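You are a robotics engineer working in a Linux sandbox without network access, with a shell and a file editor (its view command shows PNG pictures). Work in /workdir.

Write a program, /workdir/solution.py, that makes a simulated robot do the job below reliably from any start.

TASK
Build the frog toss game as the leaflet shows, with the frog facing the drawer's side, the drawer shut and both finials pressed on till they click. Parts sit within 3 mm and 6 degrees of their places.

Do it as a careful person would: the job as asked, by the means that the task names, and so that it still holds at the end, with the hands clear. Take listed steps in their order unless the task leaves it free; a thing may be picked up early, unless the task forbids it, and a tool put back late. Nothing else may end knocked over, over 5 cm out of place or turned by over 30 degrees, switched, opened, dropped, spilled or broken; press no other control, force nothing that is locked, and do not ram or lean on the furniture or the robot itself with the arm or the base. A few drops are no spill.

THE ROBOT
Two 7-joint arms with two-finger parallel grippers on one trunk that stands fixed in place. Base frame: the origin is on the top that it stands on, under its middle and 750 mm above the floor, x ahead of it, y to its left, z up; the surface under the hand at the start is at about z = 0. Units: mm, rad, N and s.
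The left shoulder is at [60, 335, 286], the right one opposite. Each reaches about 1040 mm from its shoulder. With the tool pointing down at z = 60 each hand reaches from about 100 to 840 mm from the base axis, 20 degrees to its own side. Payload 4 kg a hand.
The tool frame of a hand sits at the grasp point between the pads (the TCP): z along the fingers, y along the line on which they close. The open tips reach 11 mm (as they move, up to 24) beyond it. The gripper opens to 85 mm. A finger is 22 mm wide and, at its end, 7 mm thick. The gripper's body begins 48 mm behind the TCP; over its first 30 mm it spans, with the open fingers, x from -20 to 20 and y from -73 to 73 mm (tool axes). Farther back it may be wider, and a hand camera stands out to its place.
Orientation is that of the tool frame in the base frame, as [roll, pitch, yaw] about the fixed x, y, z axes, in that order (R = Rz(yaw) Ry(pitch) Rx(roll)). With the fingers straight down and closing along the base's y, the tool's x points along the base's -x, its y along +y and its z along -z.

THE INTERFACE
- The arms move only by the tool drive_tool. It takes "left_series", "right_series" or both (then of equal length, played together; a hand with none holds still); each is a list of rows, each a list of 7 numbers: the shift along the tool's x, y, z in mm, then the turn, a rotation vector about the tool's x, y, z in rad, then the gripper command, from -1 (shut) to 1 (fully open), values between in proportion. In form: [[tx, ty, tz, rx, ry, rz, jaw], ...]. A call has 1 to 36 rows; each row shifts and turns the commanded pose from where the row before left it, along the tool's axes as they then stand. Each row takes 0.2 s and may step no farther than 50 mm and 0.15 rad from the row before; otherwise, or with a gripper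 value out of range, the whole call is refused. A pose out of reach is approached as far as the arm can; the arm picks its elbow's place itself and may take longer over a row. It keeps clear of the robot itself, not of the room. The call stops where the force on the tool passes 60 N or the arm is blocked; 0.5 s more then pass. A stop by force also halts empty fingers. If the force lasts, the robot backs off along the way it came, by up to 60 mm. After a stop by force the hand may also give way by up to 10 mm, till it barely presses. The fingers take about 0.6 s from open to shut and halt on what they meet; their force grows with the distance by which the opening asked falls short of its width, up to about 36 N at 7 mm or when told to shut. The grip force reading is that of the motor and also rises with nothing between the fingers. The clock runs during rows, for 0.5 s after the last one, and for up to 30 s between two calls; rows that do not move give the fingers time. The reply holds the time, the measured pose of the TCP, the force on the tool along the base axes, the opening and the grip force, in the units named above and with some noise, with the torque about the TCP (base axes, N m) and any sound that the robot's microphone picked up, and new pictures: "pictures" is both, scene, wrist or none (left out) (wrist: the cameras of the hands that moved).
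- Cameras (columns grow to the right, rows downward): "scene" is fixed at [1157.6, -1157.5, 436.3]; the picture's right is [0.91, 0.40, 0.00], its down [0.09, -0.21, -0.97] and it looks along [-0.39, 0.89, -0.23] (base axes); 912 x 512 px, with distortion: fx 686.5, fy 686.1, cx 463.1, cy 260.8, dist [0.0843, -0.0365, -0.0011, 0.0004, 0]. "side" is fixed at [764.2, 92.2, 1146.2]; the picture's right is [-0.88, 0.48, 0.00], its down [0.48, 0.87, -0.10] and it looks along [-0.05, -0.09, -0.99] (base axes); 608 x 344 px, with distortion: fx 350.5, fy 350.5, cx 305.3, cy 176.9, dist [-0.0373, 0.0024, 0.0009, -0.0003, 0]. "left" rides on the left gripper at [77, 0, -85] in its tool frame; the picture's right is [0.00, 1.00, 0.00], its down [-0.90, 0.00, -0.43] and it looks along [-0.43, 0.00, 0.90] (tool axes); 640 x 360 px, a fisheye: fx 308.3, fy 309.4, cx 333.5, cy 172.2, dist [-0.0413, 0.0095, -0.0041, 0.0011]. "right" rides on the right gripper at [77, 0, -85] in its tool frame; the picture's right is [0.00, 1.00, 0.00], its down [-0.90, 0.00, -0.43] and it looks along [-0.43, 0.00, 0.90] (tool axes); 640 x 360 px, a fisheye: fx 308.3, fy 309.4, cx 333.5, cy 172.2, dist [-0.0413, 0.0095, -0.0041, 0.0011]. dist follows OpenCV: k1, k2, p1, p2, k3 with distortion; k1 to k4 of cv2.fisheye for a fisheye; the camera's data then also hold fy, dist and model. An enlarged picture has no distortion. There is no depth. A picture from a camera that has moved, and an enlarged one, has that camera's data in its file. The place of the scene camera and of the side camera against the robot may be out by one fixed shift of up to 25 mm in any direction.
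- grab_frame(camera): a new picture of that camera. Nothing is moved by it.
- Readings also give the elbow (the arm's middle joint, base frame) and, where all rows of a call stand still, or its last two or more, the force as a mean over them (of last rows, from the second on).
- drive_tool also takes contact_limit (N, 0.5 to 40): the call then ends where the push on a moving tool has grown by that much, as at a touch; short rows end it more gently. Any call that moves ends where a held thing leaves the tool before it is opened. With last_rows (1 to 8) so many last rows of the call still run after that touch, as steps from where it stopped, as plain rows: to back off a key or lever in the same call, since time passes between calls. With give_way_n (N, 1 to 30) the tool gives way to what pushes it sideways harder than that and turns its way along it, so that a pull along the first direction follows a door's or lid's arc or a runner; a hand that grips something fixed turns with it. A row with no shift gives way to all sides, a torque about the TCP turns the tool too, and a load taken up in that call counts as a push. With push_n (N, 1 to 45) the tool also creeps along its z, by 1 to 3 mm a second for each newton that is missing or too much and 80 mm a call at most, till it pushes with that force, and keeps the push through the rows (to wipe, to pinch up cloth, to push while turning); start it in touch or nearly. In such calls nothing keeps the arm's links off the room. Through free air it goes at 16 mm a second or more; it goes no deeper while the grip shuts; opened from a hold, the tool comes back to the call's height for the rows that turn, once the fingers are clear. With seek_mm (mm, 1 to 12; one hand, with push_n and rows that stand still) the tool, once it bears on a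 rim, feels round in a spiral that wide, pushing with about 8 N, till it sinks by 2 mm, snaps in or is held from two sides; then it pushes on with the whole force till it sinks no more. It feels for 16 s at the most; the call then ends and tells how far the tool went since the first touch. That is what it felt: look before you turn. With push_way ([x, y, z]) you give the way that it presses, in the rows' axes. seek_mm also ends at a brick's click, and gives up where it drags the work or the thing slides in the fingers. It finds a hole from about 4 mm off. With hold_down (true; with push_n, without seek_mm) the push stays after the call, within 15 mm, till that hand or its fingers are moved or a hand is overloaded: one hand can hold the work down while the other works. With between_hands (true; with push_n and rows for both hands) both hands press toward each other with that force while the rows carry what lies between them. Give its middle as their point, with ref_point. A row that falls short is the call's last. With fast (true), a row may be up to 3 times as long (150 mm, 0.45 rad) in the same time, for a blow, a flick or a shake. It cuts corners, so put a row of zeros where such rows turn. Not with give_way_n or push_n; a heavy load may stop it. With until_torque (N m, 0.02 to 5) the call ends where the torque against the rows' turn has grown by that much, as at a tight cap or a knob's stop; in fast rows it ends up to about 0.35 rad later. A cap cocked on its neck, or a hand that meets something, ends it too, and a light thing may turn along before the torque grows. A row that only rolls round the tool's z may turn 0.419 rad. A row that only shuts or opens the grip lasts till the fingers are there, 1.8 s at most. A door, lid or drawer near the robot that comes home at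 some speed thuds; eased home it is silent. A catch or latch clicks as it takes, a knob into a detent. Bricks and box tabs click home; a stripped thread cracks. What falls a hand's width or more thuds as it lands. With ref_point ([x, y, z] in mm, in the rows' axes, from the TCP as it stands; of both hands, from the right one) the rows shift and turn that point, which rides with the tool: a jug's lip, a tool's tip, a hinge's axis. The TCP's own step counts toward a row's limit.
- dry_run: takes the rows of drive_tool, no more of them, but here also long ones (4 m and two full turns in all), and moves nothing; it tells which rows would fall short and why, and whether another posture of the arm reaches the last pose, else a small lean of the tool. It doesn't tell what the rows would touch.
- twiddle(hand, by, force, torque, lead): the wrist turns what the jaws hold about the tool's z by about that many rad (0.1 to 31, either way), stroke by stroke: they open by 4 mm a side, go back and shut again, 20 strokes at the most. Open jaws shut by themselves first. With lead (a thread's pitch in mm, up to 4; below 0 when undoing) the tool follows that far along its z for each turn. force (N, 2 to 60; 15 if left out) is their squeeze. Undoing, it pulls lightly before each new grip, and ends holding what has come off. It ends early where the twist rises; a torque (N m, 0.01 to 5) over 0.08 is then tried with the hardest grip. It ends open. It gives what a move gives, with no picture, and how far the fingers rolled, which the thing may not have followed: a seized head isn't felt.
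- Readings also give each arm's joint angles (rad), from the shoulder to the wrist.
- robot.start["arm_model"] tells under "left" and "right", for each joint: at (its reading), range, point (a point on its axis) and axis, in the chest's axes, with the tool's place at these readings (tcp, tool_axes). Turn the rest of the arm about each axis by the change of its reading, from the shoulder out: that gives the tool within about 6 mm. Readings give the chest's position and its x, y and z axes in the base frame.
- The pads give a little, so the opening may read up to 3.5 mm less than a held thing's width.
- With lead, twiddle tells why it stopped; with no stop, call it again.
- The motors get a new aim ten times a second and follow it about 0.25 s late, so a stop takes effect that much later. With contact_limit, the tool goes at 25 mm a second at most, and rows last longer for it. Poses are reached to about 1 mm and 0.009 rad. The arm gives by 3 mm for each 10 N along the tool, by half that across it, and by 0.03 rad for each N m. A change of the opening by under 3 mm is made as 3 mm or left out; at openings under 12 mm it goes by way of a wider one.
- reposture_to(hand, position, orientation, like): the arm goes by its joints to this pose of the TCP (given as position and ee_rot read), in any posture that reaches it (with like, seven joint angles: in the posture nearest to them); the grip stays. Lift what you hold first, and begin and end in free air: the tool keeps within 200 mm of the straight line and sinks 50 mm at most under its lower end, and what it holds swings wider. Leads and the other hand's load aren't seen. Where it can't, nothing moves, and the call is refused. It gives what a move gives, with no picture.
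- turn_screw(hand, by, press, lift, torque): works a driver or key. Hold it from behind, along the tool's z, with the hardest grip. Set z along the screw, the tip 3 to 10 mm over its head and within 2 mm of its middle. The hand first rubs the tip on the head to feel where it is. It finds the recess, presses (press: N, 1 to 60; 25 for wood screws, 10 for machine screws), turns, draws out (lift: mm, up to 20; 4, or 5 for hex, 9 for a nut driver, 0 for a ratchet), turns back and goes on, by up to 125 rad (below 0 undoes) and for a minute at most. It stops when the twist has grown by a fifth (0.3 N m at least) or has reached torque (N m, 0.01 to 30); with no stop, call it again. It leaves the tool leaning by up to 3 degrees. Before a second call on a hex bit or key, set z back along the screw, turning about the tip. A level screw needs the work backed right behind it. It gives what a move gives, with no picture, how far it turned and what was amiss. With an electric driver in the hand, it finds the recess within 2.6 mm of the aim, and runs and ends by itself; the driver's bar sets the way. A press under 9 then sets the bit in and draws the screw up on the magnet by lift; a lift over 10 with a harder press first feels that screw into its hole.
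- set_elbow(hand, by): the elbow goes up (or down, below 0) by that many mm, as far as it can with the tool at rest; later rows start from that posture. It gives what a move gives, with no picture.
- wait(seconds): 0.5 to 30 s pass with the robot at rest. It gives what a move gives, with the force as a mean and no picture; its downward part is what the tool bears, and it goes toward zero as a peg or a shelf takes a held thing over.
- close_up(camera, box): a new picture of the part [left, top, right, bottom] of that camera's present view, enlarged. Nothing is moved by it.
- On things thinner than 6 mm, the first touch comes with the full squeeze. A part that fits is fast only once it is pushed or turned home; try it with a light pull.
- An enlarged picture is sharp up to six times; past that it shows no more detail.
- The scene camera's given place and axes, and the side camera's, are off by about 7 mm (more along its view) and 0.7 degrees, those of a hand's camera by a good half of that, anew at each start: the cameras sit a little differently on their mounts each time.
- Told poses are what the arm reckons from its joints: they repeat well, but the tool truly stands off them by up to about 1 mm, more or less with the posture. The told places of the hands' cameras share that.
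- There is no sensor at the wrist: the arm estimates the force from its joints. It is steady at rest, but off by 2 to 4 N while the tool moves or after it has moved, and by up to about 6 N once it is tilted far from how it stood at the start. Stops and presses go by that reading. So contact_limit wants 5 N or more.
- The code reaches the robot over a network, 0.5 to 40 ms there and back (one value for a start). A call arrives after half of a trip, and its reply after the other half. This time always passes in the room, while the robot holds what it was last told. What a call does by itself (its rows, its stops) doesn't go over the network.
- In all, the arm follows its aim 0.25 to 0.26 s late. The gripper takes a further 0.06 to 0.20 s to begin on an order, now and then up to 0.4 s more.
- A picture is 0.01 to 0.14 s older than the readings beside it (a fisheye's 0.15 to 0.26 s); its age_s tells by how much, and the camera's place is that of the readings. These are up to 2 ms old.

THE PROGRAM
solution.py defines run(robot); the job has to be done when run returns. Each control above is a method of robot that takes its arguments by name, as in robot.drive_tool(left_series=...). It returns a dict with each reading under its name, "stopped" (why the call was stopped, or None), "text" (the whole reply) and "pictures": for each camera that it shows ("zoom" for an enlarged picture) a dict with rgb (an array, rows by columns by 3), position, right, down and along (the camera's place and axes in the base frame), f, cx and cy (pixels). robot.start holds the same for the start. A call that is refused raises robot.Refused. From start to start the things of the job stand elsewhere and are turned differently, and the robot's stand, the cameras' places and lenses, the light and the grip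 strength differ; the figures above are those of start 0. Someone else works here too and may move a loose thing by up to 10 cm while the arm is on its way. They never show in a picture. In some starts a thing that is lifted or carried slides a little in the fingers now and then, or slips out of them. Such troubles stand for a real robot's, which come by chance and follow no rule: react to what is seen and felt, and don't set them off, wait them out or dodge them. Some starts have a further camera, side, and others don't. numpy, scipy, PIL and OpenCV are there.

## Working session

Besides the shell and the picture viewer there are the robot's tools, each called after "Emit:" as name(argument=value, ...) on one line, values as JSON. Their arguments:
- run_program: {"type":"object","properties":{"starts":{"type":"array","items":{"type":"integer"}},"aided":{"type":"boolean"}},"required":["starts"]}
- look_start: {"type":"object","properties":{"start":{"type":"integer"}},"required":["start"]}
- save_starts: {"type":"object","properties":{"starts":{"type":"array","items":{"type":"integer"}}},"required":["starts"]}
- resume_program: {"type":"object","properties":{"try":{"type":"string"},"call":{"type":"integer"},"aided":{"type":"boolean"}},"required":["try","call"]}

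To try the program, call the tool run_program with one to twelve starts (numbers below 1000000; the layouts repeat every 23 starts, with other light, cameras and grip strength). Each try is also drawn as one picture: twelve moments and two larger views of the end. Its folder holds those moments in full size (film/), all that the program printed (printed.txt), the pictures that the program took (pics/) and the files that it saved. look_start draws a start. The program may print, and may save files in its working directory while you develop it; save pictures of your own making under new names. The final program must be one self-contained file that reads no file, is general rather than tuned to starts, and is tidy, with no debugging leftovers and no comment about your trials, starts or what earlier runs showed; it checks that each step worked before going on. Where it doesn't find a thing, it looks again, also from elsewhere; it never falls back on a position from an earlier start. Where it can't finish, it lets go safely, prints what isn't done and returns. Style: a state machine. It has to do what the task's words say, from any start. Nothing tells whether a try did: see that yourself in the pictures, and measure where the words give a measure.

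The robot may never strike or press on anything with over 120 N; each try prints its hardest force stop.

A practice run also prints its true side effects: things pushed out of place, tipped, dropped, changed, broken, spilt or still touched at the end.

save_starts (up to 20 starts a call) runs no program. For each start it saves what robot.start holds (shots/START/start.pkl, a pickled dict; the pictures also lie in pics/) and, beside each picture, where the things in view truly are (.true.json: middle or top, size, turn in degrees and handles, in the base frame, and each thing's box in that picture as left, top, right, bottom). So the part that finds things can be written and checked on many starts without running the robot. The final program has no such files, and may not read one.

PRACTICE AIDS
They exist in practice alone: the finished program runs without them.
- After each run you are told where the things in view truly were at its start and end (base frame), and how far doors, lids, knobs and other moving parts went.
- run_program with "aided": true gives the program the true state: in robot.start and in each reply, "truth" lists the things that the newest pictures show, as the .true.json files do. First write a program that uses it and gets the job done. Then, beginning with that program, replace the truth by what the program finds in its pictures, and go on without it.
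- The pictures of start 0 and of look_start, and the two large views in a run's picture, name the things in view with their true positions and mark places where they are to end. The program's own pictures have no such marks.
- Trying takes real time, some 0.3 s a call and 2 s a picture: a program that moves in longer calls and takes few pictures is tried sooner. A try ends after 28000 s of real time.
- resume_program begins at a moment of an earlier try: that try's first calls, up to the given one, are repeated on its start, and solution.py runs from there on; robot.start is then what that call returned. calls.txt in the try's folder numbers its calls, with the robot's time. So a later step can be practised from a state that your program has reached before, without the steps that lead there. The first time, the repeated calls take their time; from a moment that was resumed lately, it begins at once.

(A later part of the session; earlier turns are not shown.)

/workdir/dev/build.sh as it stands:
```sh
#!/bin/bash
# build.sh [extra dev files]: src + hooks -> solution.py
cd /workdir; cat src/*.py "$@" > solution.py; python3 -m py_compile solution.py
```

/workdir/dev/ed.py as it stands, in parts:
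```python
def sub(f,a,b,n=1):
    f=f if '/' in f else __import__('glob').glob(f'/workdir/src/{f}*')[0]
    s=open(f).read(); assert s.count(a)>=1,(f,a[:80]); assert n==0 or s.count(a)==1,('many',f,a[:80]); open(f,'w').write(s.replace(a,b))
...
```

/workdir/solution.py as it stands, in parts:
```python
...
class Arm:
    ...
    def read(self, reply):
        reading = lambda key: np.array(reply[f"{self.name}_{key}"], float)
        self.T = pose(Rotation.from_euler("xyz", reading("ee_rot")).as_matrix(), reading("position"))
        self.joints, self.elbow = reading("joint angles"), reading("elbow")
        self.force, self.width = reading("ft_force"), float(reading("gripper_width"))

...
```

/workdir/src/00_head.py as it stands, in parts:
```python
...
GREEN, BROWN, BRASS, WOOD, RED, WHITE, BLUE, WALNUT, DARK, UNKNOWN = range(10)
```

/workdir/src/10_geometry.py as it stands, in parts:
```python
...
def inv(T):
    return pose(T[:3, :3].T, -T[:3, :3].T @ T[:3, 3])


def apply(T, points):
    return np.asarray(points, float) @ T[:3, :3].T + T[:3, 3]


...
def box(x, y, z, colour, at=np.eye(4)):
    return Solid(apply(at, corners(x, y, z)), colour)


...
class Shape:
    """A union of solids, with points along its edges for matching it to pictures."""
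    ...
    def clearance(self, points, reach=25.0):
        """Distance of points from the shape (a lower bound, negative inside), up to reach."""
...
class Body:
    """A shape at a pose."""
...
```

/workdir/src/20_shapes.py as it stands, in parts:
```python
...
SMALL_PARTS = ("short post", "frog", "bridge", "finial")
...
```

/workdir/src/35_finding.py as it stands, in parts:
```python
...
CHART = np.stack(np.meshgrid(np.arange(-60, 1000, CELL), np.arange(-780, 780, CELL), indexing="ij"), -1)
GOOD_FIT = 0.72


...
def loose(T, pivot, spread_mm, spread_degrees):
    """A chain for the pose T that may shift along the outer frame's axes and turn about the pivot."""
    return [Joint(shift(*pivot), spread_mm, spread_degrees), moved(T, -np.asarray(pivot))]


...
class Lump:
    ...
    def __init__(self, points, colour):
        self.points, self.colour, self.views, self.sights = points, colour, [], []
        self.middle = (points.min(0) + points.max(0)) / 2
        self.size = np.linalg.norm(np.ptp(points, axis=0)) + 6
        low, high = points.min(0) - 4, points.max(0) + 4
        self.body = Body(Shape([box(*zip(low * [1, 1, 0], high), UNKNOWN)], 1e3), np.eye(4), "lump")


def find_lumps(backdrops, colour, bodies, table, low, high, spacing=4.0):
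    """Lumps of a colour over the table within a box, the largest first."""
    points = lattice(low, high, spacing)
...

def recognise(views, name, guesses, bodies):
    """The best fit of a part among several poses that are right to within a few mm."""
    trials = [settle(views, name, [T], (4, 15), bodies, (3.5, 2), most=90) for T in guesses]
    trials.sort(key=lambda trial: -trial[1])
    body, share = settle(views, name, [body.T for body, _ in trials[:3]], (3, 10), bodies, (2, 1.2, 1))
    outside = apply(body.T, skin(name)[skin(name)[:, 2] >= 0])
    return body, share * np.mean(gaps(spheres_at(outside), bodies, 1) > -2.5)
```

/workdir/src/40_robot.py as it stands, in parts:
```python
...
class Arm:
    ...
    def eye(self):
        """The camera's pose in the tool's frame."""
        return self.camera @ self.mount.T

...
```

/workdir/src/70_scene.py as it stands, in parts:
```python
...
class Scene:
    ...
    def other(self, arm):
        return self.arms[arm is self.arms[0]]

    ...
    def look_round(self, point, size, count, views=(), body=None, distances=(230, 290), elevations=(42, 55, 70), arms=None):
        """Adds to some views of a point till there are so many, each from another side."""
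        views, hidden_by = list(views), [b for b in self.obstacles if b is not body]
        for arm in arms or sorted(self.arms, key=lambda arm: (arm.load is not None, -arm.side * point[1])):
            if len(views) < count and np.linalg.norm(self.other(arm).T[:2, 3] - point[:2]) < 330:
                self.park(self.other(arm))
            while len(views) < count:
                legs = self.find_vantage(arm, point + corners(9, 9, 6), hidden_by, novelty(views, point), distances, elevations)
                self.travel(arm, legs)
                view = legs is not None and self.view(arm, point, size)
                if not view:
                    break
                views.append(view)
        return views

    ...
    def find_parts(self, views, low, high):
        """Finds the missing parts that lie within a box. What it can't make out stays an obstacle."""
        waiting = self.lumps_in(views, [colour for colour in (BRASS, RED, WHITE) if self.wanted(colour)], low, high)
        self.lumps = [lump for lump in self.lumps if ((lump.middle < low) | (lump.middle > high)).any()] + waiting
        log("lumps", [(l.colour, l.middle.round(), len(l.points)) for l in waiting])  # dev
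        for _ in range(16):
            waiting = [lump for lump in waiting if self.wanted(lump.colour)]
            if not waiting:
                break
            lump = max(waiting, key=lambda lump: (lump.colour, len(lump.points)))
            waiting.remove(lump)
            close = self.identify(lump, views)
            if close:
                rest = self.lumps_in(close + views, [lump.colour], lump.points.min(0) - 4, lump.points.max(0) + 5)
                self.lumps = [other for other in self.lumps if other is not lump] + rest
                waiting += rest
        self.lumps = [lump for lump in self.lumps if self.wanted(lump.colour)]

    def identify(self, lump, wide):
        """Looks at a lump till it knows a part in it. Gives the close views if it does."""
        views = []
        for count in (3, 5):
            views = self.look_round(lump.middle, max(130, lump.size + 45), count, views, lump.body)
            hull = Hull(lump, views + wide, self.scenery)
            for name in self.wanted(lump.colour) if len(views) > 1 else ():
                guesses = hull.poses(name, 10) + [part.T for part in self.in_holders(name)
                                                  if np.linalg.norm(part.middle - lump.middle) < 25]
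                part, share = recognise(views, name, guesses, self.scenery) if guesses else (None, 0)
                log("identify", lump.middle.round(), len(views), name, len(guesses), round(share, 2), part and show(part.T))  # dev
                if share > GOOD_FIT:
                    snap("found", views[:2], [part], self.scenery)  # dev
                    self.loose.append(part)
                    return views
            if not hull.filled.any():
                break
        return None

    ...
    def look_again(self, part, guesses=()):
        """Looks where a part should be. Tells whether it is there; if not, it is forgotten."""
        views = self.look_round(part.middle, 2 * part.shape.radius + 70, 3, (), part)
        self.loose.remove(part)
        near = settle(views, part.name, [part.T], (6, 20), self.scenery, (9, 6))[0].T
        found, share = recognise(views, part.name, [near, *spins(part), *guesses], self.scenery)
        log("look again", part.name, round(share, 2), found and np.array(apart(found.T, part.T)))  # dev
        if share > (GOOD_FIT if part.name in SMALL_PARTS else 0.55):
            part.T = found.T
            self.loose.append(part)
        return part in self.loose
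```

```bash
cd /workdir && cat src/40_robot.py
```

```text
# --------------------------------------------------------------------------------------
# The robot
# --------------------------------------------------------------------------------------

UPPER_ARM, FOREARM, HAND = 420.8, 314.4, 309.5
DOWN = pose(np.diag([-1.0, 1.0, -1.0]))
OPEN = 85.0
ROW_MM, ROW_DEGREES = 48.0, 8.3


def finger_tip(width):
    """How far the finger tips reach beyond the tool's centre at this opening."""
    return np.sqrt(57.5 ** 2 - (width / 2 - 5.5) ** 2) - 33


class Gripper:
    """The hand's shape at one opening, with fine and coarse sets of spheres that cover it."""

    def __init__(self, width):
        inner, tip, knuckle = width / 2, finger_tip(width), -66 - 23 * width / OPEN

        def link(side, half_x, *joints):
            return Solid(np.vstack([corners(half_x, span(side, y - r, y + r), (z - r, z + r))
                                    for y, z, r in joints]), DARK)

        pads, links = [], []
        for s in SIDES:
            pads += [box(11, span(s, inner, inner + 7), (tip - 37.5, tip), DARK),
                     box(7.5, span(s, inner + 7, inner + 13.5), (tip - 42, tip - 6.5), DARK)]
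            follower, coupler = (inner + 7.5, tip - 43.5, 5), (inner + 25.5, tip - 50, 5.5)
            links += [link(s, 14, follower, coupler), link(s, 14, coupler, (61, knuckle, 6)),
                      link(s, 14, (61, knuckle, 6), (30, -88, 6)), link(s, 19.5, follower, (13.2, -81, 5))]
        body = [Solid(np.vstack([corners(16, 20, (-52, -48)), corners(20, 43, (-101, -84))]), DARK),
                box((-56, -30), 13, (-122, -84), DARK), lathe([(38, -145), (38, -101)], DARK, sides=10),
                box((-46, 70), 46, (-162, -144), DARK), lathe([(48, -HAND - 45), (48, -162)], WHITE, sides=10)]
        camera = [box((64, 100), 14, (-116, -82), DARK), box((30, 80), 14, (-144, -105), DARK)]
        self.shape, self.seen_from_own_camera = Shape(pads + links + body + camera, 1e3), Shape(pads + links, 1e3)
        self.fine = np.vstack([cover(pads, 4, 0), cover(links, 7, 2), cover(body[:4] + camera, 14, 5), wrist_spheres()])
        self.coarse = np.vstack([cover(pads + links, 24, 0), cover(body[:4] + camera, 30, 3), wrist_spheres()])


def cover(solids, spacing, radius):
    """Spheres (x, y, z, radius) along the edges of some solids."""
    points = [np.linspace(s.points[a], s.points[b], int(np.linalg.norm(s.points[a] - s.points[b]) / spacing) + 2)
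              for s in solids for a, b in s.edges[:, :2]]
    points = np.vstack(points)
    points = points[np.unique(np.rint(points / (0.6 * spacing)), axis=0, return_index=True)[1]]
    return spheres_at(points, radius)


def wrist_spheres():
    return np.array([(0, 0, z, 56.0) for z in (-195, -235, -275, -HAND)])


@functools.lru_cache(maxsize=None)
def gripper(width):
    return Gripper(width)


def shoulder_of(side):
    return np.array([60.0, 330.0 * side, 286.0])


def posture(side, T, swivel=-12.0):
    """For tool poses (..., 4, 4): joint angles with the elbow up, the elbow's place, and the
    margin in rad that the joints have left. The upper arm has to lean forward, or the shoulder may turn over."""
    R, shoulder = T[..., :3, :3], shoulder_of(side)
    line = T[..., :3, 3] - HAND * R[..., 2] - shoulder
    reach, ahead = np.linalg.norm(line, axis=-1), unit(line)
    up = unit(EZ - ahead * ahead[..., 2:])
    bulge = np.cos(np.radians(swivel)) * up + side * np.sin(np.radians(swivel)) * np.cross(up, ahead)
    foot = np.minimum((UPPER_ARM ** 2 - FOREARM ** 2 + reach ** 2) / (2 * reach), UPPER_ARM)[..., None]
    upper = foot * ahead + np.sqrt(UPPER_ARM ** 2 - foot ** 2) * bulge
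    fore, hinge = unit(line - upper), np.cross(bulge, ahead)
    wrist = np.stack([np.cross(hinge, fore), hinge, fore], -2) @ (R * [-1, -1, 1])
    level = unit(np.cross(EZ, upper))
    q = np.stack([-side * np.arctan2(upper[..., 1], upper[..., 0]), np.arccos(upper[..., 2] / UPPER_ARM),
                  side * np.arctan2((np.cross(level, hinge) * unit(upper)).sum(-1), (level * hinge).sum(-1)),
                  np.arccos(np.clip((unit(upper) * fore).sum(-1), -1, 1)),
                  side * np.arctan2(wrist[..., 1, 2], wrist[..., 0, 2]), np.arccos(np.clip(wrist[..., 2, 2], -1, 1)),
                  side * np.arctan2(wrist[..., 2, 1], -wrist[..., 2, 0])], -1)
    forward = np.arccos(ahead[..., 2]) - np.arccos(foot[..., 0] / UPPER_ARM)
    margin = np.min([(722 - reach) / 100, 2.45 - q[..., 3], 2.4 - np.abs(q[..., 4]), q[..., 5] - 0.2, 1.98 - q[..., 5],
                     2.9 - np.abs(q[..., 6]), (upper[..., 2] - 20) / 100, forward - 0.13], axis=0)
    return q, shoulder + upper, margin


def sweep(A, B, shares, whole_turns=0):
    """Tool poses on the straight way from A to B; the tool may roll the long way round."""
    lean = aligning(A[:3, 2], B[:3, 2])
    left = (lean @ A)[:3, :3].T @ B[:3, :3]
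    roll = np.arctan2(left[1, 0], left[0, 0]) + 2 * np.pi * whole_turns
    shares = np.asarray(shares, float)[:, None]
    poses = np.tile(np.eye(4), (len(shares), 1, 1))
    poses[:, :3, :3] = (Rotation.from_rotvec(shares * rotvec(lean)).as_matrix() @ A[:3, :3]
                        @ Rotation.from_rotvec(shares * roll * EZ).as_matrix())
    poses[:, :3, 3] = A[:3, 3] + shares * (B[:3, 3] - A[:3, 3])
    return poses


class Leg:
    """A straight stretch of the tool's way."""

    def __init__(self, A, B, whole_turns=0):
        self.A, self.B, self.whole_turns = A, B, whole_turns
        self.mm = np.linalg.norm(B[:3, 3] - A[:3, 3])
        steps = self.at(np.linspace(0, 1, 9))
        self.degrees = 8 * max(apart(steps[k], steps[k + 1])[1] for k in (0, 4, 7))
        self.rows = max(self.mm / ROW_MM, self.degrees / ROW_DEGREES)

    def at(self, shares):
        return sweep(self.A, self.B, shares, self.whole_turns)

    def samples(self, mm, degrees):
        return self.at(np.linspace(0, 1, int(max(self.mm / mm, self.degrees / degrees)) + 2))

    def steps(self, speed=1.0):
        """The poses at the ends of its rows, slow at both ends."""
        for count in itertools.count(1):
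            k = np.arange(count)
            pace = np.minimum(1, np.minimum(k + 0.8, count - k - 0.4) / 1.7)
            if pace.sum() * speed >= self.rows:
                return list(self.at(np.cumsum(pace) / pace.sum()))


class Arm:
    """One arm: what it was told, what it reads, its camera, and what it holds."""

    def __init__(self, robot, name, side):
        self.robot, self.name, self.side = robot, name, side
        self.read(robot.start)
        self.aim, self.opening = self.T, OPEN
        picture = robot.start["pictures"][name]
        self.lens, self.camera = Lens(picture), inv(self.T) @ told_pose(picture)
        self.mount = Joint(np.eye(4), 4.0, 0.5)
        self.load = self.grip = self.held_width = self.stopped = None
        self.clicked = False

    def read(self, reply):
        reading = lambda key: np.array(reply[f"{self.name}_{key}"], float)
        self.T = pose(Rotation.from_euler("xyz", reading("ee_rot")).as_matrix(), reading("position"))
        self.joints, self.elbow = reading("joint angles"), reading("elbow")
        self.force, self.width = reading("ft_force"), float(reading("gripper_width"))

    @property
    def gripper(self):
        return gripper(int(round(np.clip(self.width, 0, OPEN))))

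    @property
    def eye(self):
        """The camera's pose in the tool's frame."""
        return self.camera @ self.mount.T

    def rows(self, poses):
        jaw, rows = float(np.clip(2 * self.opening / OPEN - 1, -1, 1)), []
        for A, B in zip([self.aim] + poses, poses):
            step = inv(A) @ B
            rows.append([*map(float, step[:3, 3]), *map(float, rotvec(step)), jaw])
        return rows

    def arrived(self, reply, poses):
        """Takes in the reply to rows that were to lead through these poses."""
        self.read(reply)
        mm, degrees = apart(poses[-1], self.T)
        lost = reply["stopped"] or mm > 12 or degrees > 4
        self.aim = self.T if lost else poses[-1]
        if self.load:
            self.load.T = self.T @ self.grip
        return not lost

    def follow(self, poses, **options):
        """Leads the tool through the poses; tells whether it got to the end."""
        for k in range(0, len(poses), 36):
            some = poses[k:k + 36]
            reply = self.robot.drive_tool(**{f"{self.name}_series": self.rows(some)}, **options)
            self.clicked |= "snap" in reply["text"] or "click" in reply["text"]
            self.stopped = reply["stopped"]
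            if not self.arrived(reply, some):
                return False
        return True

    def can_follow(self, legs):
        """Asks the robot whether its joints allow this way."""
        poses = [T for leg in legs for T in leg.steps()]
        if not poses:
            return True
        reply = self.robot.dry_run(**{f"{self.name}_series": self.rows(poses[::-(len(poses) // 36 + 1)][::-1])})
        if "short" in reply["text"]: log("dry", reply["text"][:130])  # dev
        return "short" not in reply["text"]

    def straight(self, goal, speed=1.0, rest=0, **options):
        return self.follow(Leg(self.aim, goal).steps(speed) + [goal] * rest, **options)

    def creep(self, goal, row_mm, limit, rest=0):
        """Goes straight to the goal in short rows, but stops where it meets a push of this many N."""
        return self.follow(list(Leg(self.aim, goal).samples(row_mm, row_mm / 2)[1:]) + [goal] * rest, contact_limit=limit)

    def corrected(self, goal):
        """A goal straight ahead, shifted against the way in which the tool now stands aside from its line."""
        ahead, error = unit(goal[:3, 3] - self.aim[:3, 3]), self.T[:3, 3] - self.aim[:3, 3]
        return moved(goal, -0.7 * np.clip(error - ahead * (error @ ahead), -1.2, 1.2))

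    def press(self, force):
        """Pushes straight down with this many N for two seconds."""
        self.follow([self.aim] * 10, push_n=force, push_way=list(map(float, -self.T[2, :3])))
        self.aim = self.T

    def resettle(self):
        """At rest in free air: lets what the arm reads correct the reckoning of what it was told."""
        mm, degrees = apart(self.aim, self.T)
        log("resettle", self.name, (self.T - self.aim)[:3, 3], round(degrees, 2), "q", self.joints, "elbow", (self.elbow - posture(self.side, self.T)[1]).round())  # dev
        self.aim = between(self.aim, self.T, 0.8 if mm > 1.2 or degrees > 0.5 else 0.2)

    def twisted(self, T):
        """Whether the shoulder has turned over, or a joint is wound round otherwise than the pose T needs."""
        return self.joints[1] < -0.05 or np.abs(self.joints - posture(self.side, T)[0])[3:].max() > 2.5

    def reposture(self, T):
        """Goes to a pose by its joints, into the posture with the elbow up."""
        self.read(self.robot.reposture_to(hand=self.name, position=list(T[:3, 3]), like=list(posture(self.side, T)[0]),
                                          orientation=list(Rotation.from_matrix(T[:3, :3]).as_euler("xyz"))))
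        self.aim = self.T

    def set_opening(self, width):
        self.opening = width
        return self.follow([self.aim])

    def shut_on(self, width):
        """Shuts the fingers in small steps, so that they don't jerk a thing of this width."""
        steps = [*np.arange(min(self.opening, width + 10) - 3.2, max(width - 4, 0), -3.2), 0.0]
        self.opening = 0
        reply = self.robot.drive_tool(**{f"{self.name}_series": [[0] * 6 + [float(2 * w / OPEN - 1)] for w in steps]})
        self.arrived(reply, [self.aim])

    def view(self, picture, wobble=None, others=()):
        """A view from this hand's camera; the wobble stands for what the arm doesn't know of its pose."""
        tool = self.T
        wobble = wobble or Joint(np.eye(4), 0.5, 0.06)
        view = View(picture, [tool, wobble, self.camera, self.mount],
                    [Body(self.gripper.seen_from_own_camera, tool)] + [Body(a.gripper.shape, a.T) for a in others])
        view.arm, view.tool, view.wobble = self, tool, wobble
        return view

    def zoom(self, point, size):
        """An enlarged picture of about this many mm round a point, or None if that is out of view."""
        local = apply(inv(self.T @ self.eye), point)
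        middle = self.lens.project(local)
        half = np.clip(self.lens.f[0] * np.arctan(size / 2 / np.linalg.norm(local)), 53, self.lens.size[1] / 2 - 1)
        rim = np.array([66, 0])     # the fisheye's corners can't be enlarged
        if not self.lens.inside(middle, rim - half / 2):
            return None
        middle = np.clip(middle, rim + half, self.lens.size - rim - half)
        frame = [int(round(v)) for v in (*(middle - half), *(middle + half))]
        picture = self.robot.close_up(camera=self.name, box=frame)["pictures"]["zoom"]
        if picture["f"] < 250: log("WIDE zoom", frame, picture["f"])  # dev
        return picture
```

```bash
cd /workdir && grep -h -E "identify.* frog [1-9]" runs/0[12]*/log.txt | cut -c1-130; echo; grep -h -E "look again frog|standoff frog|check frog" runs/02*/log.txt | cut -c1-100; cat view/all.txt
```

```text
[  75.5 #35] identify [ 622. -192.   38.] 3 frog 10 0.76 [ 629.43 -193.5    17.98] head 17.3 tilt 0.8
[  76.3 #35] identify [ 622. -194.   38.] 3 frog 10 0.81 [ 629.18 -192.97   17.97] head 17.3 tilt 0.9
[  76.6 #51] identify [ 686. -176.   42.] 3 frog 5 0.8 [ 679.94 -174.17   21.18] head 88.1 tilt 0.8
[ 103.0 #68] identify [ 634. -224.   42.] 3 frog 5 0.83 [ 630.38 -224.85   21.64] head 90.3 tilt 0.6
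[  75.3 #51] identify [ 736. -176.   38.] 3 frog 4 0.77 [ 740.4 -172.5   15.2] head -26.8 tilt 34.5
[  77.2 #53] identify [ 562. -138.   38.] 3 frog 2 0.81 [ 561.59 -137.08   18.31] head -58.6 tilt 0.7
[  73.4 #46] identify [ 606. -242.   38.] 3 frog 8 0.76 [ 603.34 -242.79   19.64] head 96.6 tilt 6.8
[  87.5 #63] identify [ 734. -186.   38.] 3 frog 4 0.78 [ 739.81 -185.17   10.27] head 91.5 tilt 0.3
[  66.0 #39] identify [ 694. -210.   38.] 3 frog 6 0.72 [ 700.13 -209.79   11.76] head -122.9 tilt 24.0
[  72.0 #47] identify [ 690. -144.   38.] 3 frog 3 0.72 [ 690.46 -146.22   10.57] head 177.1 tilt 0.8
[  78.8 #53] identify [ 690. -144.   38.] 5 frog 1 0.72 [ 690.63 -146.34   10.64] head 177.0 tilt 0.3
[ 276.0 #211] identify [ 690. -142.   38.] 3 frog 1 0.79 [ 689.85 -146.06    9.  ] head 177.1 tilt 0.2
[  80.6 #54] identify [ 718. -300.   38.] 3 frog 5 0.73 [ 714.13 -299.9    19.03] head -8.0 tilt 1.1
[  80.2 #51] identify [ 616. -230.   38.] 3 frog 1 0.78 [ 617.05 -234.77   20.45] head -136.5 tilt 25.1
[  73.0 #52] identify [ 528. -188.   38.] 3 frog 1 0.88 [ 527.76 -193.47   21.93] head 28.4 tilt 41.1
[  76.9 #51] identify [ 572. -276.   42.] 3 frog 7 0.77 [ 569.16 -277.27   21.87] head 100.8 tilt 0.1
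[  76.5 #51] identify [ 686. -172.   42.] 3 frog 5 0.83 [ 680.19 -174.03   21.87] head 88.3 tilt 0.6
[  71.1 #51] identify [ 562. -134.   38.] 3 frog 10 0.79 [ 561.61 -137.42   18.45] head -58.8 tilt 0.4
[  78.6 #56] identify [ 706. -182.   38.] 3 frog 5 0.74 [ 707.08 -186.33   20.89] head -27.3 tilt 5.6

[ 193.3 #109] standoff frog 0.87 [-0.08 -0.37 -0.3 ] 0.2
[ 225.0 #132] check frog 2 0.76 [-0.18 -0.6   0.68] [0.79 0.9 ]
[ 289.6 #196] standoff frog 0.89 [-0.62  0.03  0.06] 0.6
[ 318.7 #220] check frog 2 0.8 [-0.35 -0.56  0.62] [0.84 0.34]
[ 203.3 #147] standoff frog 0.83 [-0.37  0.8  -0.51] 0.9
[ 233.4 #171] check frog 2 0.75 [ 0.15 -0.06  0.46] [0.5  0.21]
[ 196.4 #143] standoff frog 0.87 [-0.89  0.34 -1.06] 0.7
[ 223.6 #167] check frog 2 0.78 [0.01 0.22 0.18] [0.27 0.06]
[ 209.9 #157] standoff frog 0.9 [-0.64  0.53 -0.71] 0.6
[ 239.8 #181] check frog 2 0.74 [-0.11  0.16  0.46] [0.53 0.3 ]
[ 187.8 #136] standoff frog 0.86 [ 0.73  0.37 -0.35] 0.8
[ 216.4 #160] check frog 2 0.8 [0.1  0.17 0.26] [0.35 0.33]
[ 203.7 #148] standoff frog 0.86 [ 0.19  0.11 -0.48] 1.2
[ 235.6 #174] check frog 2 0.78 [ 0.06 -0.49  0.41] [0.6  0.25]
[ 166.9 #127] standoff frog 0.86 [ 0.11  0.03 -0.48] 0.5
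[ 195.8 #152] check frog 2 0.74 [0.18 0.43 0.16] [0.5 0.1]
[ 193.5 #152] standoff frog 0.9 [-0.62  0.49 -1.  ] 0.7
[ 221.3 #176] check frog 2 0.8 [-0.2  -0.06  0.33] [0.39 0.03]
[ 197.9 #150] standoff frog 0.89 [-0.92  0.39 -1.64] 0.8
[ 227.2 #174] check frog 2 0.73 [0.05 0.45 0.33] [0.65 0.32]
[ 282.1 #183] standoff frog 0.87 [ 0.78 -1.15 -1.45] 1.0
[ 312.2 #207] check frog 2 0.68 [0.1  0.17 0.47] [0.46 0.35]
[ 201.5 #152] standoff frog 0.88 [-0.13  1.13 -0.86] 0.6
[ 230.5 #176] check frog 2 0.81 [-0.06  0.08  0.49] [0.51 0.23]
[ 169.2 #131] standoff frog 0.92 [ 0.4  -0.34 -0.88] 0.6
[ 200.9 #157] check frog 2 0.78 [ 0.06 -0.06  0.37] [0.38 0.15]
```

```bash
cd /workdir/dev && cat ed.py && python3 - <<'EOF'
from ed import *
sub('35','''GOOD_FIT = 0.72
''','')
sub('35','''def recognise(views, name, guesses, bodies):''','''def good_fit(name, views):
    """The share of its edges by which a part is known. The frog's rounded shape is only roughly described."""
    return 0.72 - 0.08 * (name == "frog") - 0.08 * (len(views) > 3)


def recognise(views, name, guesses, bodies):''')
sub('70','if share > GOOD_FIT:','if share > good_fit(name, views):')
sub('70','(GOOD_FIT if part.name in SMALL_PARTS else 0.55)','(good_fit(part.name, views) if part.name in SMALL_PARTS else 0.55)')
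sub('70','''        views, hidden_by = list(views), [b for b in self.obstacles if b is not body]
''','''        hidden_by = [b for b in self.things if b is not body]
        views, hidden_by = list(views), hidden_by + [lump.body for lump in self.lumps if lump.body.shape.clearance(point[None])[0] > 12]
''')
sub('70','''                self.lumps = [other for other in self.lumps if other is not lump] + rest
                waiting += rest
''','''                self.lumps = [other for other in self.lumps if other is not lump and not other.belongs_to(self.loose[-1])] + rest
                waiting = [other for other in waiting + rest if other in self.lumps]
''')
sub('35','''        self.body = Body(Shape([box(*zip(low * [1, 1, 0], high), UNKNOWN)], 1e3), np.eye(4), "lump")
''','''        self.body = Body(Shape([box(*zip(low * [1, 1, 0], high), UNKNOWN)], 1e3), np.eye(4), "lump")

    def belongs_to(self, part):
        return np.mean(part.shape.clearance(apply(inv(part.T), self.points)) < 9) > 0.8
''')
sub('35','self.points, self.colour, self.views, self.sights = points, colour, [], []','self.points, self.colour = points, colour')
EOF
grep -n "def clearance" -A12 ../src/10_geometry.py; grep -n "\.sights\|lump\.views" ../src/*.py; cat ../view/all.txt; sed -n 80,200p ../src/20_shapes.py
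```

```text
def sub(f,a,b,n=1):
    f=f if '/' in f else __import__('glob').glob(f'/workdir/src/{f}*')[0]
    s=open(f).read(); assert s.count(a)>=1,(f,a[:80]); assert n==0 or s.count(a)==1,('many',f,a[:80]); open(f,'w').write(s.replace(a,b))
def cut(f,start,end,new):
    """replaces from start up to (not including) end"""
    f=f if '/' in f else __import__('glob').glob(f'/workdir/src/{f}*')[0]
    s=open(f).read(); i=s.index(start); j=s.index(end,i+1) if end else len(s); open(f,'w').write(s[:i]+new+s[j:])
152:    def clearance(self, points, reach=25.0):
153-        """Distance of points from the shape (a lower bound, negative inside), up to reach."""
154-        result = np.full(len(points), float(reach))
155-        low, high = points.min(0) - reach, points.max(0) + reach
156-        for s in self.solids:
157-            if (s.low > high).any() or (s.high < low).any():
158-                continue
159-            near = np.flatnonzero(((points > s.low - reach) & (points < s.high + reach)).all(1))
160-            if len(near):
161-                result[near] = np.minimum(result[near], (points[near] @ s.normals.T - s.offsets).max(1))
162-        return result
163-
164-    def grid(self, spacing, margin=0.0):
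    solids = [box((-11, 5), (-11, 5), z, RED), box(11, (-11, -3.5), z, RED), box((-11, -3.5), 11, z, RED),
              box((3.5, 11), (3.5, 11), z, RED), peg(6, 6, -15, 0, (1.4, 2.5), WOOD)]
    if pin:
        solids.append(lathe([(3, height), (3, height + 7), (2, height + 8)], WOOD, sides=14))
    return Shape(solids, 1.2)


def board_shape(length, height, other_height):
    """Origin: at the middle of its lower edge; its height at the -x end comes first."""
    half = length / 2
    outline = ((-half, 3), (half, 3), (-half, height), (half, other_height))
    points = [(x, y, z) for x, z in outline for y in (-3, 3)]
    return Shape([Solid(np.vstack([points, corners(half - 1.5, 1.5, (0, 0))[::2]]), WHITE)], 2.0)


def finial_shape():
    """Origin: at the mouth of its bore."""
    return Shape([lathe([(10.6, 0), (10.6, 8), (9.6, 9)], BRASS), lathe([(3.2, -0.02), (3.2, 0.3)], DARK, sides=12),
                  lathe([(10.4, 8), (12, 13), (11.1, 18), (7.5, 22), (3.5, 24)], BRASS)], 1.0)


def brass_tray_shape():
    """Origin: on the table under the paddle wheel's cradle."""
    solids = [box((-160, 100), (-115, 205), (0, TRAY), BROWN), box(17.8, 14.5, (TRAY, 20.5), WOOD, shift(50, -65))]
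    solids += [lathe([(2.6, TRAY), (2.6, 14), (1.6, 15)], WOOD, shift(x), 10) for x in (-80, -135)]
    for x in (-14, -56, -94, -136):
        solids += [box(8.9, 9.9, (TRAY, 20), WOOD, shift(x, -65)), mouth(x, -65, 3.8, 4.8, 20)]
    for s in SIDES:
        solids.append(box(span(s, 14.8, 24.5), 9.4, (TRAY, 27.8), WOOD))
        solids += [box(span(s, 14.8, 24.5), span(t, 3.2, 9.4), (27, 31.5), WOOD) for t in SIDES]
    return Shape(solids, 2.0)


def wood_tray_shape():
    """Origin: on the table under the third of the posts' sockets."""
    solids = [box((-225, 95), (-35, 220), (0, TRAY), BROWN)]
    for x in (-125, -65, 0, 65):
        solids += [box(11.9, 11.9, (TRAY, 25), WOOD, shift(x)), mouth(x, 0, 6.8, 6.8, 25)]
    for k, x in enumerate((10, 10, -25, -25)):
        solids += [box(50, span(s, 3.5, 10.4), (TRAY, 19), WOOD, shift(x, 69 + 42 * k)) for s in SIDES]
    return Shape(solids, 2.0)


def leaflet_shape():
    """Origin: at the middle of its front edge; it leans back toward +y."""
    sheet = [(x, y + k, z) for x in (-210.5, 210.5) for y, z in ((0, 3.5), (150, 266)) for k in (0, 3)]
    prop = [(x, y, z) for x in (-120, 120) for y, z in ((4, 3), (152, 264), (190, 3))]
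    return Shape([box(210.5, (0, 193), (0, 3.5), WHITE), Solid(sheet, UNKNOWN), Solid(prop, WHITE)], 5.0)


SHAPES = {"cabinet": cabinet_shape(), "drawer": drawer_shape(), "frog": frog_shape(), "wheel": wheel_shape(),
          "bridge": bridge_shape(), "tall post": post_shape(110, True), "short post": post_shape(45, False),
          "back board": board_shape(221, 106, 106), "front rail": board_shape(221, 30, 30),
          "side fence": board_shape(151, 100, 40), "finial": finial_shape(),
          "brass tray": brass_tray_shape(), "wood tray": wood_tray_shape(), "leaflet": leaflet_shape()}

# The parts, the largest of each colour first: colour, number, and the turns that leave the shape as it is
NO_TURN, HALF_TURN = [np.eye(4)], [np.eye(4), turn(EZ, 180)]
KINDS = {"drawer": (WOOD, 1, NO_TURN), "back board": (WHITE, 1, NO_TURN), "side fence": (WHITE, 2, NO_TURN),
         "front rail": (WHITE, 1, HALF_TURN), "tall post": (RED, 2, NO_TURN), "short post": (RED, 2, NO_TURN),
         "frog": (BRASS, 1, NO_TURN),
         "wheel": (BRASS, 1, [A @ turn(EX, a) for A in HALF_TURN for a in (0, 90, 180, 270)]),
         "bridge": (BRASS, 2, HALF_TURN), "finial": (BRASS, 2, [turn(EZ, a) for a in range(0, 360, 15)])}

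# What the trays' holders are made for, in the trays' frames
HOLDERS = {"brass tray": [("wheel", shift(0, 0, 30.3) @ turn(EX, 15)), ("frog", shift(50, -65, 20.5))]
           + [("bridge", shift(x, -65, 20)) for x in (-35, -115)] + [("finial", shift(x, 0, TRAY)) for x in (-80, -135)],
           "wood tray": [("tall post", shift(x, 0, 25) @ turn(EZ, 90)) for x in (0, 65)]
           + [("short post", shift(x, 0, 25) @ turn(EZ, 90)) for x in (-125, -65)]
           + [("side fence", shift(10, y, TRAY)) for y in (69, 111)]
           + [("front rail", shift(-25, 153, TRAY)), ("back board", shift(-25, 195, TRAY) @ turn(EZ, 180))]}
SMALL_PARTS = ("short post", "frog", "bridge", "finial")

# How far a part may move once it is built in (mm, degrees), where that is more than a little
PLAY = {"wheel": ((0.8, 0.3, 0.3), (20, 0.4, 0.4)), "drawer": ((0.5, 3, 0.3), 0.4), "finial": ((0.4, 0.4, 1), (1, 1, 0.01)),
        "tall post": (0.3, (0.3, 0.3, 2)), "short post": (0.3, (0.3, 0.3, 2))}


class Step:
    """One part's place on the cabinet (or on the part of an earlier step), how far the hand puts it in, and which way.
    The gates are the depths at which an end of the part enters."""

    def __init__(self, name, place, stroke, way=-EZ, base=None, gates=(0,)):
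        self.name, self.place, self.stroke, self.way, self.base, self.gates = name, place, stroke, way, base, gates
        self.turns = [A @ turn(EX, a) for A in HALF_TURN for a in range(0, 360, 10)] if name == "wheel" else KINDS[name][2]
        self.part, self.done, self.clicked, self.setbacks, self.regrasps = None, False, False, 0, 0

    def takes(self, part, goal):
        """Whether the part is at its goal, but for the push that a drawer or a finial still needs."""
        offset = apply(inv(goal), part.T[:3, 3])
        outward = -offset @ self.way
        offset += self.way * np.clip(outward, *{"drawer": (-60, 25), "finial": (0, 5)}.get(self.name, (0, 0)))
        if KINDS[self.name][0] == WHITE:     # the grooves hide a board's ends, and hold it lengthwise
            offset[0] -= np.clip(offset[0], -5, 5)
        degrees = misfit(self.name, part.T, goal)[1]
        if self.name in ("wheel", "finial"):
            axis = 0 if self.name == "wheel" else 2
            degrees = min(angle(part.T[:3, axis], s * goal[:3, axis]) for s in (SIDES if axis == 0 else (1,)))
        return np.linalg.norm(offset) < 2.6 and degrees < (9 if self.name == "finial" else 5)


def leaflet_steps():
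    steps = [Step("drawer", shift(0, -95, SILL), 152 - DRAWER_LEFT_OUT, EY), Step("frog", shift(0, 36, DECK), 10),
             Step("wheel", shift(0, -40, 88), 11)]
    steps += [Step("bridge", shift(64 * s, -36, DECK), 9) for s in SIDES]
    steps += [Step(name, shift(x, y, DECK) @ turn(EZ, degrees), 15) for name, x, y, degrees in (
        ("tall post", -116, 81, -90), ("tall post", 116, 81, 180), ("short post", -116, -81, 0), ("short post", 116, -81, 90))]
    steps += [Step("back board", shift(0, 81, DECK), 110), Step("front rail", shift(0, -81, DECK), 45)]
    steps += [Step("side fence", shift(116 * s, 0, DECK) @ turn(EZ, -90), 110, gates=(0, 65)) for s in SIDES]
    return steps + [Step("finial", shift(z=110), 8, base=step) for step in steps if step.name == "tall post"]


def leading_corners(name):
    """Points just outside the end of a part that goes in first."""
    shape = SHAPES[name]
    if name == "drawer":
        return corners(100, (152, 152), (10, 40))
    lowest = shape.vertices[shape.vertices[:, 2] < shape.low[2] + 3]
    return corners(*np.abs(lowest[:, :2]).max(0), (shape.low[2], shape.low[2] + 10))
```

```bash
cd /workdir && dev/build.sh dev/hook.py && python3 -c "import ast;ast.parse(open('solution.py').read())" && sleep 420; cat view/all.txt; ps aux | grep why.py | head -3
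```

```text
== 7: cab [538.  14.],-22 -> [470.  30.],-10 rows 2999 dry 83 cpu 26 rests [] nowatch 0 []
      other [ 450. -480.  340.] carry short post x1 |   WHY left from [671.59 436.25 103.02] z [-0.05 -0.17 -0.99] to [341.27 -32.06 153.02] z [ 0.03  0.17 -0.98] q [ 1.21  0.62  0.35  1.57 -0.08  1.1   0.87] 0.47 x1 |       least [ -0.12 150.    20.    30.  ] x1 |        cabinet -17 @18/28, frog -14 @19/28, bridge -22 @24/28, back board -22 @3/28, side fence -24 @9/28, side fence -25 @7/28, front
== 14: cab [597.  -8.],79 -> [470.  30.],-10 rows 2929 dry 70 cpu 26 rests [] nowatch 2 []
      The game is built. x1
== 16: cab [428. -39.],79 -> [428. -39.],79 rows 2748 dry 63 cpu 20 rests [] nowatch 0 []
      The game is built. x1
== 21: cab [474.   4.],-179 -> [440.  10.],70 rows 3087 dry 73 cpu 31 rests ['bridge'] nowatch 0 ['plan_step/bridge 16s']
      The game is built. x1
== 22: cab [597. -45.],83 -> [430. -40.],80 rows 3124 dry 74 cpu 31 rests ['finial'] nowatch 0 []
      The game is built. x1
== 0: cab [557.  53.],105 -> [490.  70.],-10 rows 2991 dry 76 cpu 24 rests [] nowatch 0 []
      The game is built. x1 | hand gap -0.2 tall post in insert finial x1
== 2: cab [460.  22.],10 -> [450.  10.],-20 rows 3041 dry 74 cpu 32 rests [] nowatch 0 ['plan_step/finial 14s']
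      The game is built. x1
== 1: cab [457. -10.],148 -> [440. -10.],-10 rows 1791 dry 46 cpu 40 rests ['short post', 'short post'] nowatch 0 []
      other [450. 480. 340.] put_down short post x1 |   WHY right from [560.4  115.79  70.05] z [ 0.03 -0.17 -0.99] to [ 440.   -255.25   67.45] z [ 0.    0.17 -0.98] q [ 0.33  0.58  0.38  2.06 -0.66  0.64 -1.02] 0.39 x1 |       least [ -0.12 150.    20.    30.  ] x1 |        cabinet -30 @12/23, drawer -26 @14/23, frog -7 @7/23, bridge -24 @9/23, tall post -30 @6/23 x1 |        cabinet -24 @3/23, 
== 3: cab [597.  56.],-14 -> [490.  70.],-10 rows 3161 dry 78 cpu 43 rests ['short post'] nowatch 0 ['plan_step/short post 13s', 'plan_step/finial 15s']
      The game is built. x1
== 6: cab [553.  12.],16 -> [470.  20.],0 rows 3357 dry 87 cpu 52 rests ['frog', 'bridge', 'finial'] nowatch 0 ['plan_step/finial 16s']
      The game is built. x1
== 8: cab [606.  -8.],-26 -> [470.  40.],10 rows 3251 dry 80 cpu 53 rests ['finial', 'finial'] nowatch 0 ['plan_step/finial 26s']
      The game is built. x1 | hand gap -0.2 tall post in insert finial x1
== 17: cab [496.  55.],-163 -> [450.  20.],-10 rows 3125 dry 77 cpu 33 rests ['short post'] nowatch 0 []
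      The game is built. x1
== 9: cab [599.  52.],-13 -> [500.  80.],10 rows 3622 dry 98 cpu 76 rests ['drawer', 'frog', 'bridge', 'bridge', 'bridge'] nowatch 0 ['plan_step/bridge 15s', 'plan_step/finial 14s']
      The game is built. x1
== 19: cab [578.  12.],-96 -> [470.  30.],-10 rows 3131 dry 85 cpu 32 rests ['frog'] nowatch 0 ['plan_step/finial 14s']
      The game is built. x1 | hand gap -0.2 tall post in insert finial x1
== 18: cab [565.  11.],8 -> [450.  30.],0 rows 3589 dry 94 cpu 95 rests ['bridge', 'bridge', 'bridge', 'bridge'] nowatch 0 ['plan_step/bridge 25s', 'plan_step/bridge 18s', 'plan_step/bridge 13s', 'plan_step/finial 13s']
      other [200.41 -28.19 299.57] carry frog x1 |   WHY right from [ 450. -480.  340.] z [ 0.  0. -1.] to [450.    51.51 145.12] z [-0.    0.17 -0.98] q [ 0.9   0.65  0.33  1.53 -0.43  0.92 -1.96] 0.5 x1 |       least [ -0.12 150.    20.    30.  ] x1 |        cabinet -3 @23/27, other hand x1 |        other hand x4 | frog: the right hand has no clear way x1 | The game is built. x1
== 20: cab [485.  51.],167 -> [470.  20.],-0 rows 3580 dry 88 cpu 62 rests ['drawer', 'short post', 'short post'] nowatch 0 ['plan_step/short post 21s', 'plan_step/finial 13s']
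      The game is built. x1
agent     6677  0.0  0.0   4320  2672 ?        S    15:33   0:00 grep why.py
```

```bash
cd /workdir && cat dev/why.py && cat src/50_space.py
```

```text
import fake; from fake import *
def why(space,goal):
    arm=space.arm; print('  WHY',arm.name,'from',arm.aim[:3,3],'z',arm.aim[:3,2],'to',goal[:3,3],'z',goal[:3,2],'q',posture(arm.side,goal)[0],round(float(posture(arm.side,goal)[2]),2))
    def rep(poses,margins):
        poses=np.asarray(poses).reshape(-1,4,4); joints,elbows,slack=posture(arm.side,poses); o=[]
        if slack.min()<-.12: o.append(f'slack {slack.min():.2f} @{slack.argmin()}/{len(poses)} q{joints[slack.argmin()]}')
        if len(poses)>1 and np.abs(np.diff(joints[:,4:],axis=0)).max()>1: o.append('jump')
        sp,limb=spread(poses,space.spheres),limb_spheres(elbows,poses); w=np.repeat(np.broadcast_to(margins,len(poses)),len(space.spheres))
        for b in space.bodies+[None]:
            g=gaps(sp,[b] if b else [],30,table=not b)-w
            if g.min()<0: o.append(f'{b and b.name} {g.min():.0f} @{g.argmin()//len(space.spheres)}/{len(poses)}')
        large=np.vstack([sp[sp[:,3]>30],limb]); d=np.linalg.norm(large[:,None,:3]-space.other_limb[None,:,:3],axis=-1).min()
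        if d<=150: o.append(f'limbs {d:.0f}')
        if gaps(limb,space.bodies,21).min()<=20: o.append('limb-body')
        if gaps(np.vstack([sp,limb]),space.other_hand,31,table=False).min()<=30: o.append('other hand')
        if o: out.append(', '.join(o))
        return not o
    out=[]; space.clear=rep; space.route(goal); print("      least",space.least)
    for l in out[:1]+out[-7::3]+out[-1:]: print('      ',l[:170])
_go=Scene.go; seen=set()
def go(s,arm,goal):
    try: _go(s,arm,goal)
    except Setback:
        k=(id(s),W.b.step.name)
        if k not in seen: seen.add(k); print('  other',s.other(arm).T[:3,3],W.b.state,W.b.step.name); why(s.space(arm),goal)
        raise
Scene.go=go
if __name__=='__main__':
    for st in sys.argv[1:]: simulate(load_world(st),st)


# --------------------------------------------------------------------------------------
# Free space: clear ways for a hand, and places from which its camera sees a thing
# --------------------------------------------------------------------------------------

def spheres_at(points, radius=0.0):
    return np.c_[points, np.full(len(points), float(radius))]


def spread(poses, spheres):
    """The spheres (x, y, z, radius) of a frame at each of its poses, in one list."""
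    poses = np.asarray(poses).reshape(-1, 4, 4)
    centres = np.einsum("kij,nj->kni", poses[:, :3, :3], spheres[:, :3]) + poses[:, None, :3, 3]
    return np.c_[centres.reshape(-1, 3), np.tile(spheres[:, 3], len(poses))]


def gaps(spheres, bodies, enough, table=True):
    """How far each sphere is from the bodies and the table, up to enough."""
    centres, radii = spheres[:, :3], spheres[:, 3]
    result = np.minimum(centres[:, 2] - radii, enough) if table else np.full(len(spheres), float(enough))
    for body in bodies:
        local, shape = apply(inv(body.T), centres), body.shape
        near = np.flatnonzero(np.maximum(shape.low - local, local - shape.high).max(1) < radii + enough)
        if len(near):
            distance = shape.clearance(local[near], radii[near].max() + enough)
            result[near] = np.minimum(result[near], distance - radii[near])
    return result


def limb_spheres(elbow, T):
    wrist = T[..., :3, 3] - HAND * T[..., :3, 2]
    return spheres_at(np.linspace(wrist, elbow, 6).reshape(-1, 3), 60)


class Space:
    """What one arm has to keep clear of: the table, the things on it and the other arm."""

    def __init__(self, arm, other, bodies):
        self.arm = arm
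        self.bodies = [b for b in bodies if b is not arm.load]
        self.other_hand = [Body(other.gripper.shape, other.T)] + ([other.load] if other.load else [])
        self.other_limb = limb_spheres(other.elbow, other.T)
        self.spheres = arm.gripper.coarse
        if arm.load:
            self.spheres = np.vstack([self.spheres, spread(arm.grip, cover(arm.load.shape.solids, 14, 0))])
        self.least = np.minimum((-0.12, 150, 20, 30), self.leeway(arm.aim[None]) - (0.02, 4, 2, 2))

    def leeway(self, poses):
        """The margin of the joints, and the gaps from arm to arm, from arm to things and to the other hand."""
        _, elbows, slack = posture(self.arm.side, poses)
        spheres, limb = spread(poses, self.spheres), limb_spheres(elbows, poses)
        large = np.vstack([spheres[spheres[:, 3] > 30], limb])
        return np.array([slack.min(), np.linalg.norm(large[:, None, :3] - self.other_limb[None, :, :3], axis=-1).min(),
                         gaps(limb, self.bodies, 25).min(), gaps(np.vstack([spheres, limb]), self.other_hand, 35, table=False).min()])

    def clear(self, poses, margins):
        """Whether the hand and its load keep these margins at these poses, and the arm can take them."""
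        poses = np.asarray(poses).reshape(-1, 4, 4)
        joints, _, slack = posture(self.arm.side, poses)
        if slack.min() < self.least[0] or np.abs(np.diff(joints[:, 4:], axis=0)).max(initial=0) > 1.0:
            return False
        wanted = np.repeat(np.broadcast_to(margins, len(poses)), len(self.spheres))
        return (gaps(spread(poses, self.spheres), self.bodies, wanted.max() + 1) >= wanted).all() and (self.leeway(poses) > self.least).all()

    def raised(self, T, height):
        """The pose at another height, as far nearer to the shoulder or farther from it as the arm needs."""
        T = moved(T, (height - T[2, 3]) * EZ)
        line = T[:3, 3] - HAND * T[:3, 2] - shoulder_of(self.arm.side)
        level = np.hypot(line[0], line[1])
        nearest = 50 + np.sqrt(max(FOREARM ** 2 - (UPPER_ARM - line[2]) ** 2, 0))
        farthest = np.sqrt(max(705 ** 2 - line[2] ** 2, 1)) - 0.5 * max(line[2] - 330, 0)
        return moved(T, (np.clip(level, nearest, farthest) - level) * unit(line * [1, 1, 0]))

    def leg(self, A, B):
        """The straight leg from A to B that keeps the wrist within its range."""
        roll = posture(self.arm.side, np.array([A, B]))[0][:, 6]
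        short = Leg(A, B)
        steps = posture(self.arm.side, short.samples(60, 30))[0][:, 6]
        wraps = round((np.unwrap(steps)[-1] - roll[1]) / (2 * np.pi))
        return Leg(A, B, -self.arm.side * wraps) if wraps else short

    def route(self, goal):
        """The legs of a clear way to the goal, or None."""
        start = self.arm.aim
        level = max(start[2, 3], goal[2, 3])
        ways = [[]]
        for height in level + np.array([0, 45, 90, 140, 200, 260]):
            if height < 430:
                up, over = self.raised(start, height), self.raised(goal, height)
                ways += [[over], [up], [up, over]]
        home = moved(turn(EZ, 120 * self.arm.side) @ DOWN, (470, 300 * self.arm.side, 360))
        ways.append([self.raised(start, max(level, 330)), home, self.raised(goal, max(level, 330))])
        for stops in ways:
            stops = [start] + stops + [goal]
            legs = [self.leg(A, B) for A, B in zip(stops, stops[1:]) if max(apart(A, B)) > 0.01]
            if all(self.leg_is_clear(leg, start, goal) for leg in legs) and self.arm.can_follow(legs):
                return legs
        return None

    def leg_is_clear(self, leg, start, goal):
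        poses = leg.samples(22, 9)
        from_end = np.min([np.linalg.norm(poses[:, :3, 3] - T[:3, 3], axis=1)
                           + 60 * np.linalg.norm(poses[:, :3, :3] - T[:3, :3], axis=(1, 2)) for T in (start, goal)], axis=0)
        return self.clear(poses, np.clip(0.3 * from_end - 3, -3, 22))

    def vantages(self, point, distances, elevations, near=None):
        """Tool poses whose camera looks at the point, with their lines of sight and a cost in seconds."""
        arm, near = self.arm, self.arm.aim if near is None else near
        azimuth, elevation, distance, yaw = (g.ravel() for g in np.meshgrid(
            np.radians(np.arange(0, 360, 20)), np.radians(elevations), distances, np.arange(0, 360, 24)))
        sight = -np.c_[np.cos(azimuth) * np.cos(elevation), np.sin(azimuth) * np.cos(elevation), np.sin(elevation)]
        level = Rotation.from_euler("z", yaw + heading(near), degrees=True).as_matrix() @ DOWN[:3, :3]
        local = np.einsum("kji,kj->ki", level, sight)
        forward = np.clip(np.arctan2(-local[:, 0], local[:, 2]), *np.radians([8, 21]))
        aside = np.clip(np.arcsin(local[:, 1]), *np.radians([-32, 32]))
        usable = np.c_[-np.sin(forward) * np.cos(aside), np.sin(aside), np.cos(forward) * np.cos(aside)]
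        axis = np.cross(usable, local)
        lean = np.arcsin(np.linalg.norm(axis, axis=1))
        poses = np.tile(np.eye(4), (len(sight), 1, 1))
        poses[:, :3, :3] = level @ Rotation.from_rotvec(unit(axis) * lean[:, None]).as_matrix()
        poses[:, :3, 3] = point - sight * distance[:, None] - poses[:, :3, :3] @ arm.camera[:3, 3]
        joints, _, slack = posture(arm.side, poses)
        roll = np.abs(joints[:, 6] - posture(arm.side, near)[0][6]) + np.linalg.norm(poses[:, :3, 2] - near[:3, 2], axis=1) / 2
        seconds = np.maximum(np.linalg.norm(poses[:, :3, 3] - near[:3, 3], axis=1) / 230, roll / 0.7)
        keep = (slack > 0.05) & (lean < np.radians(48)) & ((usable * local).sum(1) > 0)
        crossing = np.maximum(-arm.side * (poses[:, 1, 3] - HAND * poses[:, 1, 2]) + 60, 0) / 60
        return poses[keep], sight[keep], (seconds + lean + crossing)[keep]

    def seen_share(self, T, points, hidden_by):
        """The share of the points that the camera sees with the tool at T."""
        origin = (T @ self.arm.camera)[:3, 3]
        distance = cast(origin, unit(points - origin), hidden_by + self.other_hand)[0]
        return np.mean(distance > np.linalg.norm(points - origin, axis=1) - 3)
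```

```bash
cd /workdir/dev && (V=1 timeout 200 python3 why.py 1 > ../view/w1.txt 2>&1 &) ; V=1 timeout 200 python3 why.py 7 > ../view/w7.txt 2>&1; sleep 20; grep -v -E "STATE (grasp|lift|check_grip|line_up|insert|release|approach|choose)" ../view/w1.txt | tail -32 | cut -c1-220; echo; grep -n -A8 WHY ../view/w7.txt | head -14 | cut -c1-250; tail -1 ../view/w7.txt
```

```text
    STATE survey short post
short post: the left hand has no clear way
    SETBACK the left hand has no clear way
    STATE recover short post
    STATE survey short post
short post: the left hand has no clear way
    SETBACK the left hand has no clear way
    STATE recover short post
    STATE survey short post
short post: the left hand has no clear way
    SETBACK the left hand has no clear way
    STATE recover short post
    STATE survey short post
short post: the left hand has no clear way
    SETBACK the left hand has no clear way
    STATE recover short post
    STATE survey short post
short post: the left hand has no clear way
    SETBACK the left hand has no clear way
    STATE recover short post
    STATE survey short post
short post: the left hand has no clear way
    SETBACK the left hand has no clear way
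    STATE recover short post
    STATE survey short post
short post: the left hand has no clear way
    SETBACK the left hand has no clear way
    STATE give_up short post
    STATE finish short post
Not done: short post, back board, front rail, side fence, side fence, finial, finial
== 1: cab [457. -10.],148 -> [440. -10.],-10 rows 1791 dry 46 cpu 39 rests ['short post', 'short post'] nowatch 0 []
       x1 | slack -0.23 in recover short post x1

109:  WHY left from [671.59 436.25 103.02] z [-0.05 -0.17 -0.99] to [341.27 -32.06 153.02] z [ 0.03  0.17 -0.98] q [ 1.21  0.62  0.35  1.57 -0.08  1.1   0.87] 0.47
110-      least [ -0.12 150.    20.    30.  ]
111-       cabinet -17 @18/28, frog -14 @19/28, bridge -22 @24/28, back board -22 @3/28, side fence -24 @9/28, side fence -25 @7/28, front rail -13 @3/28
112-       back board -23 @3/30, side fence -4 @8/30, side fence -12 @6/30
113-       back board -24 @3/31, side fence -4 @6/31
114-       back board -7 @4/12
115-       back board -7 @4/12
116-short post: the left hand has no clear way
117-    SETBACK the left hand has no clear way
       x1
```

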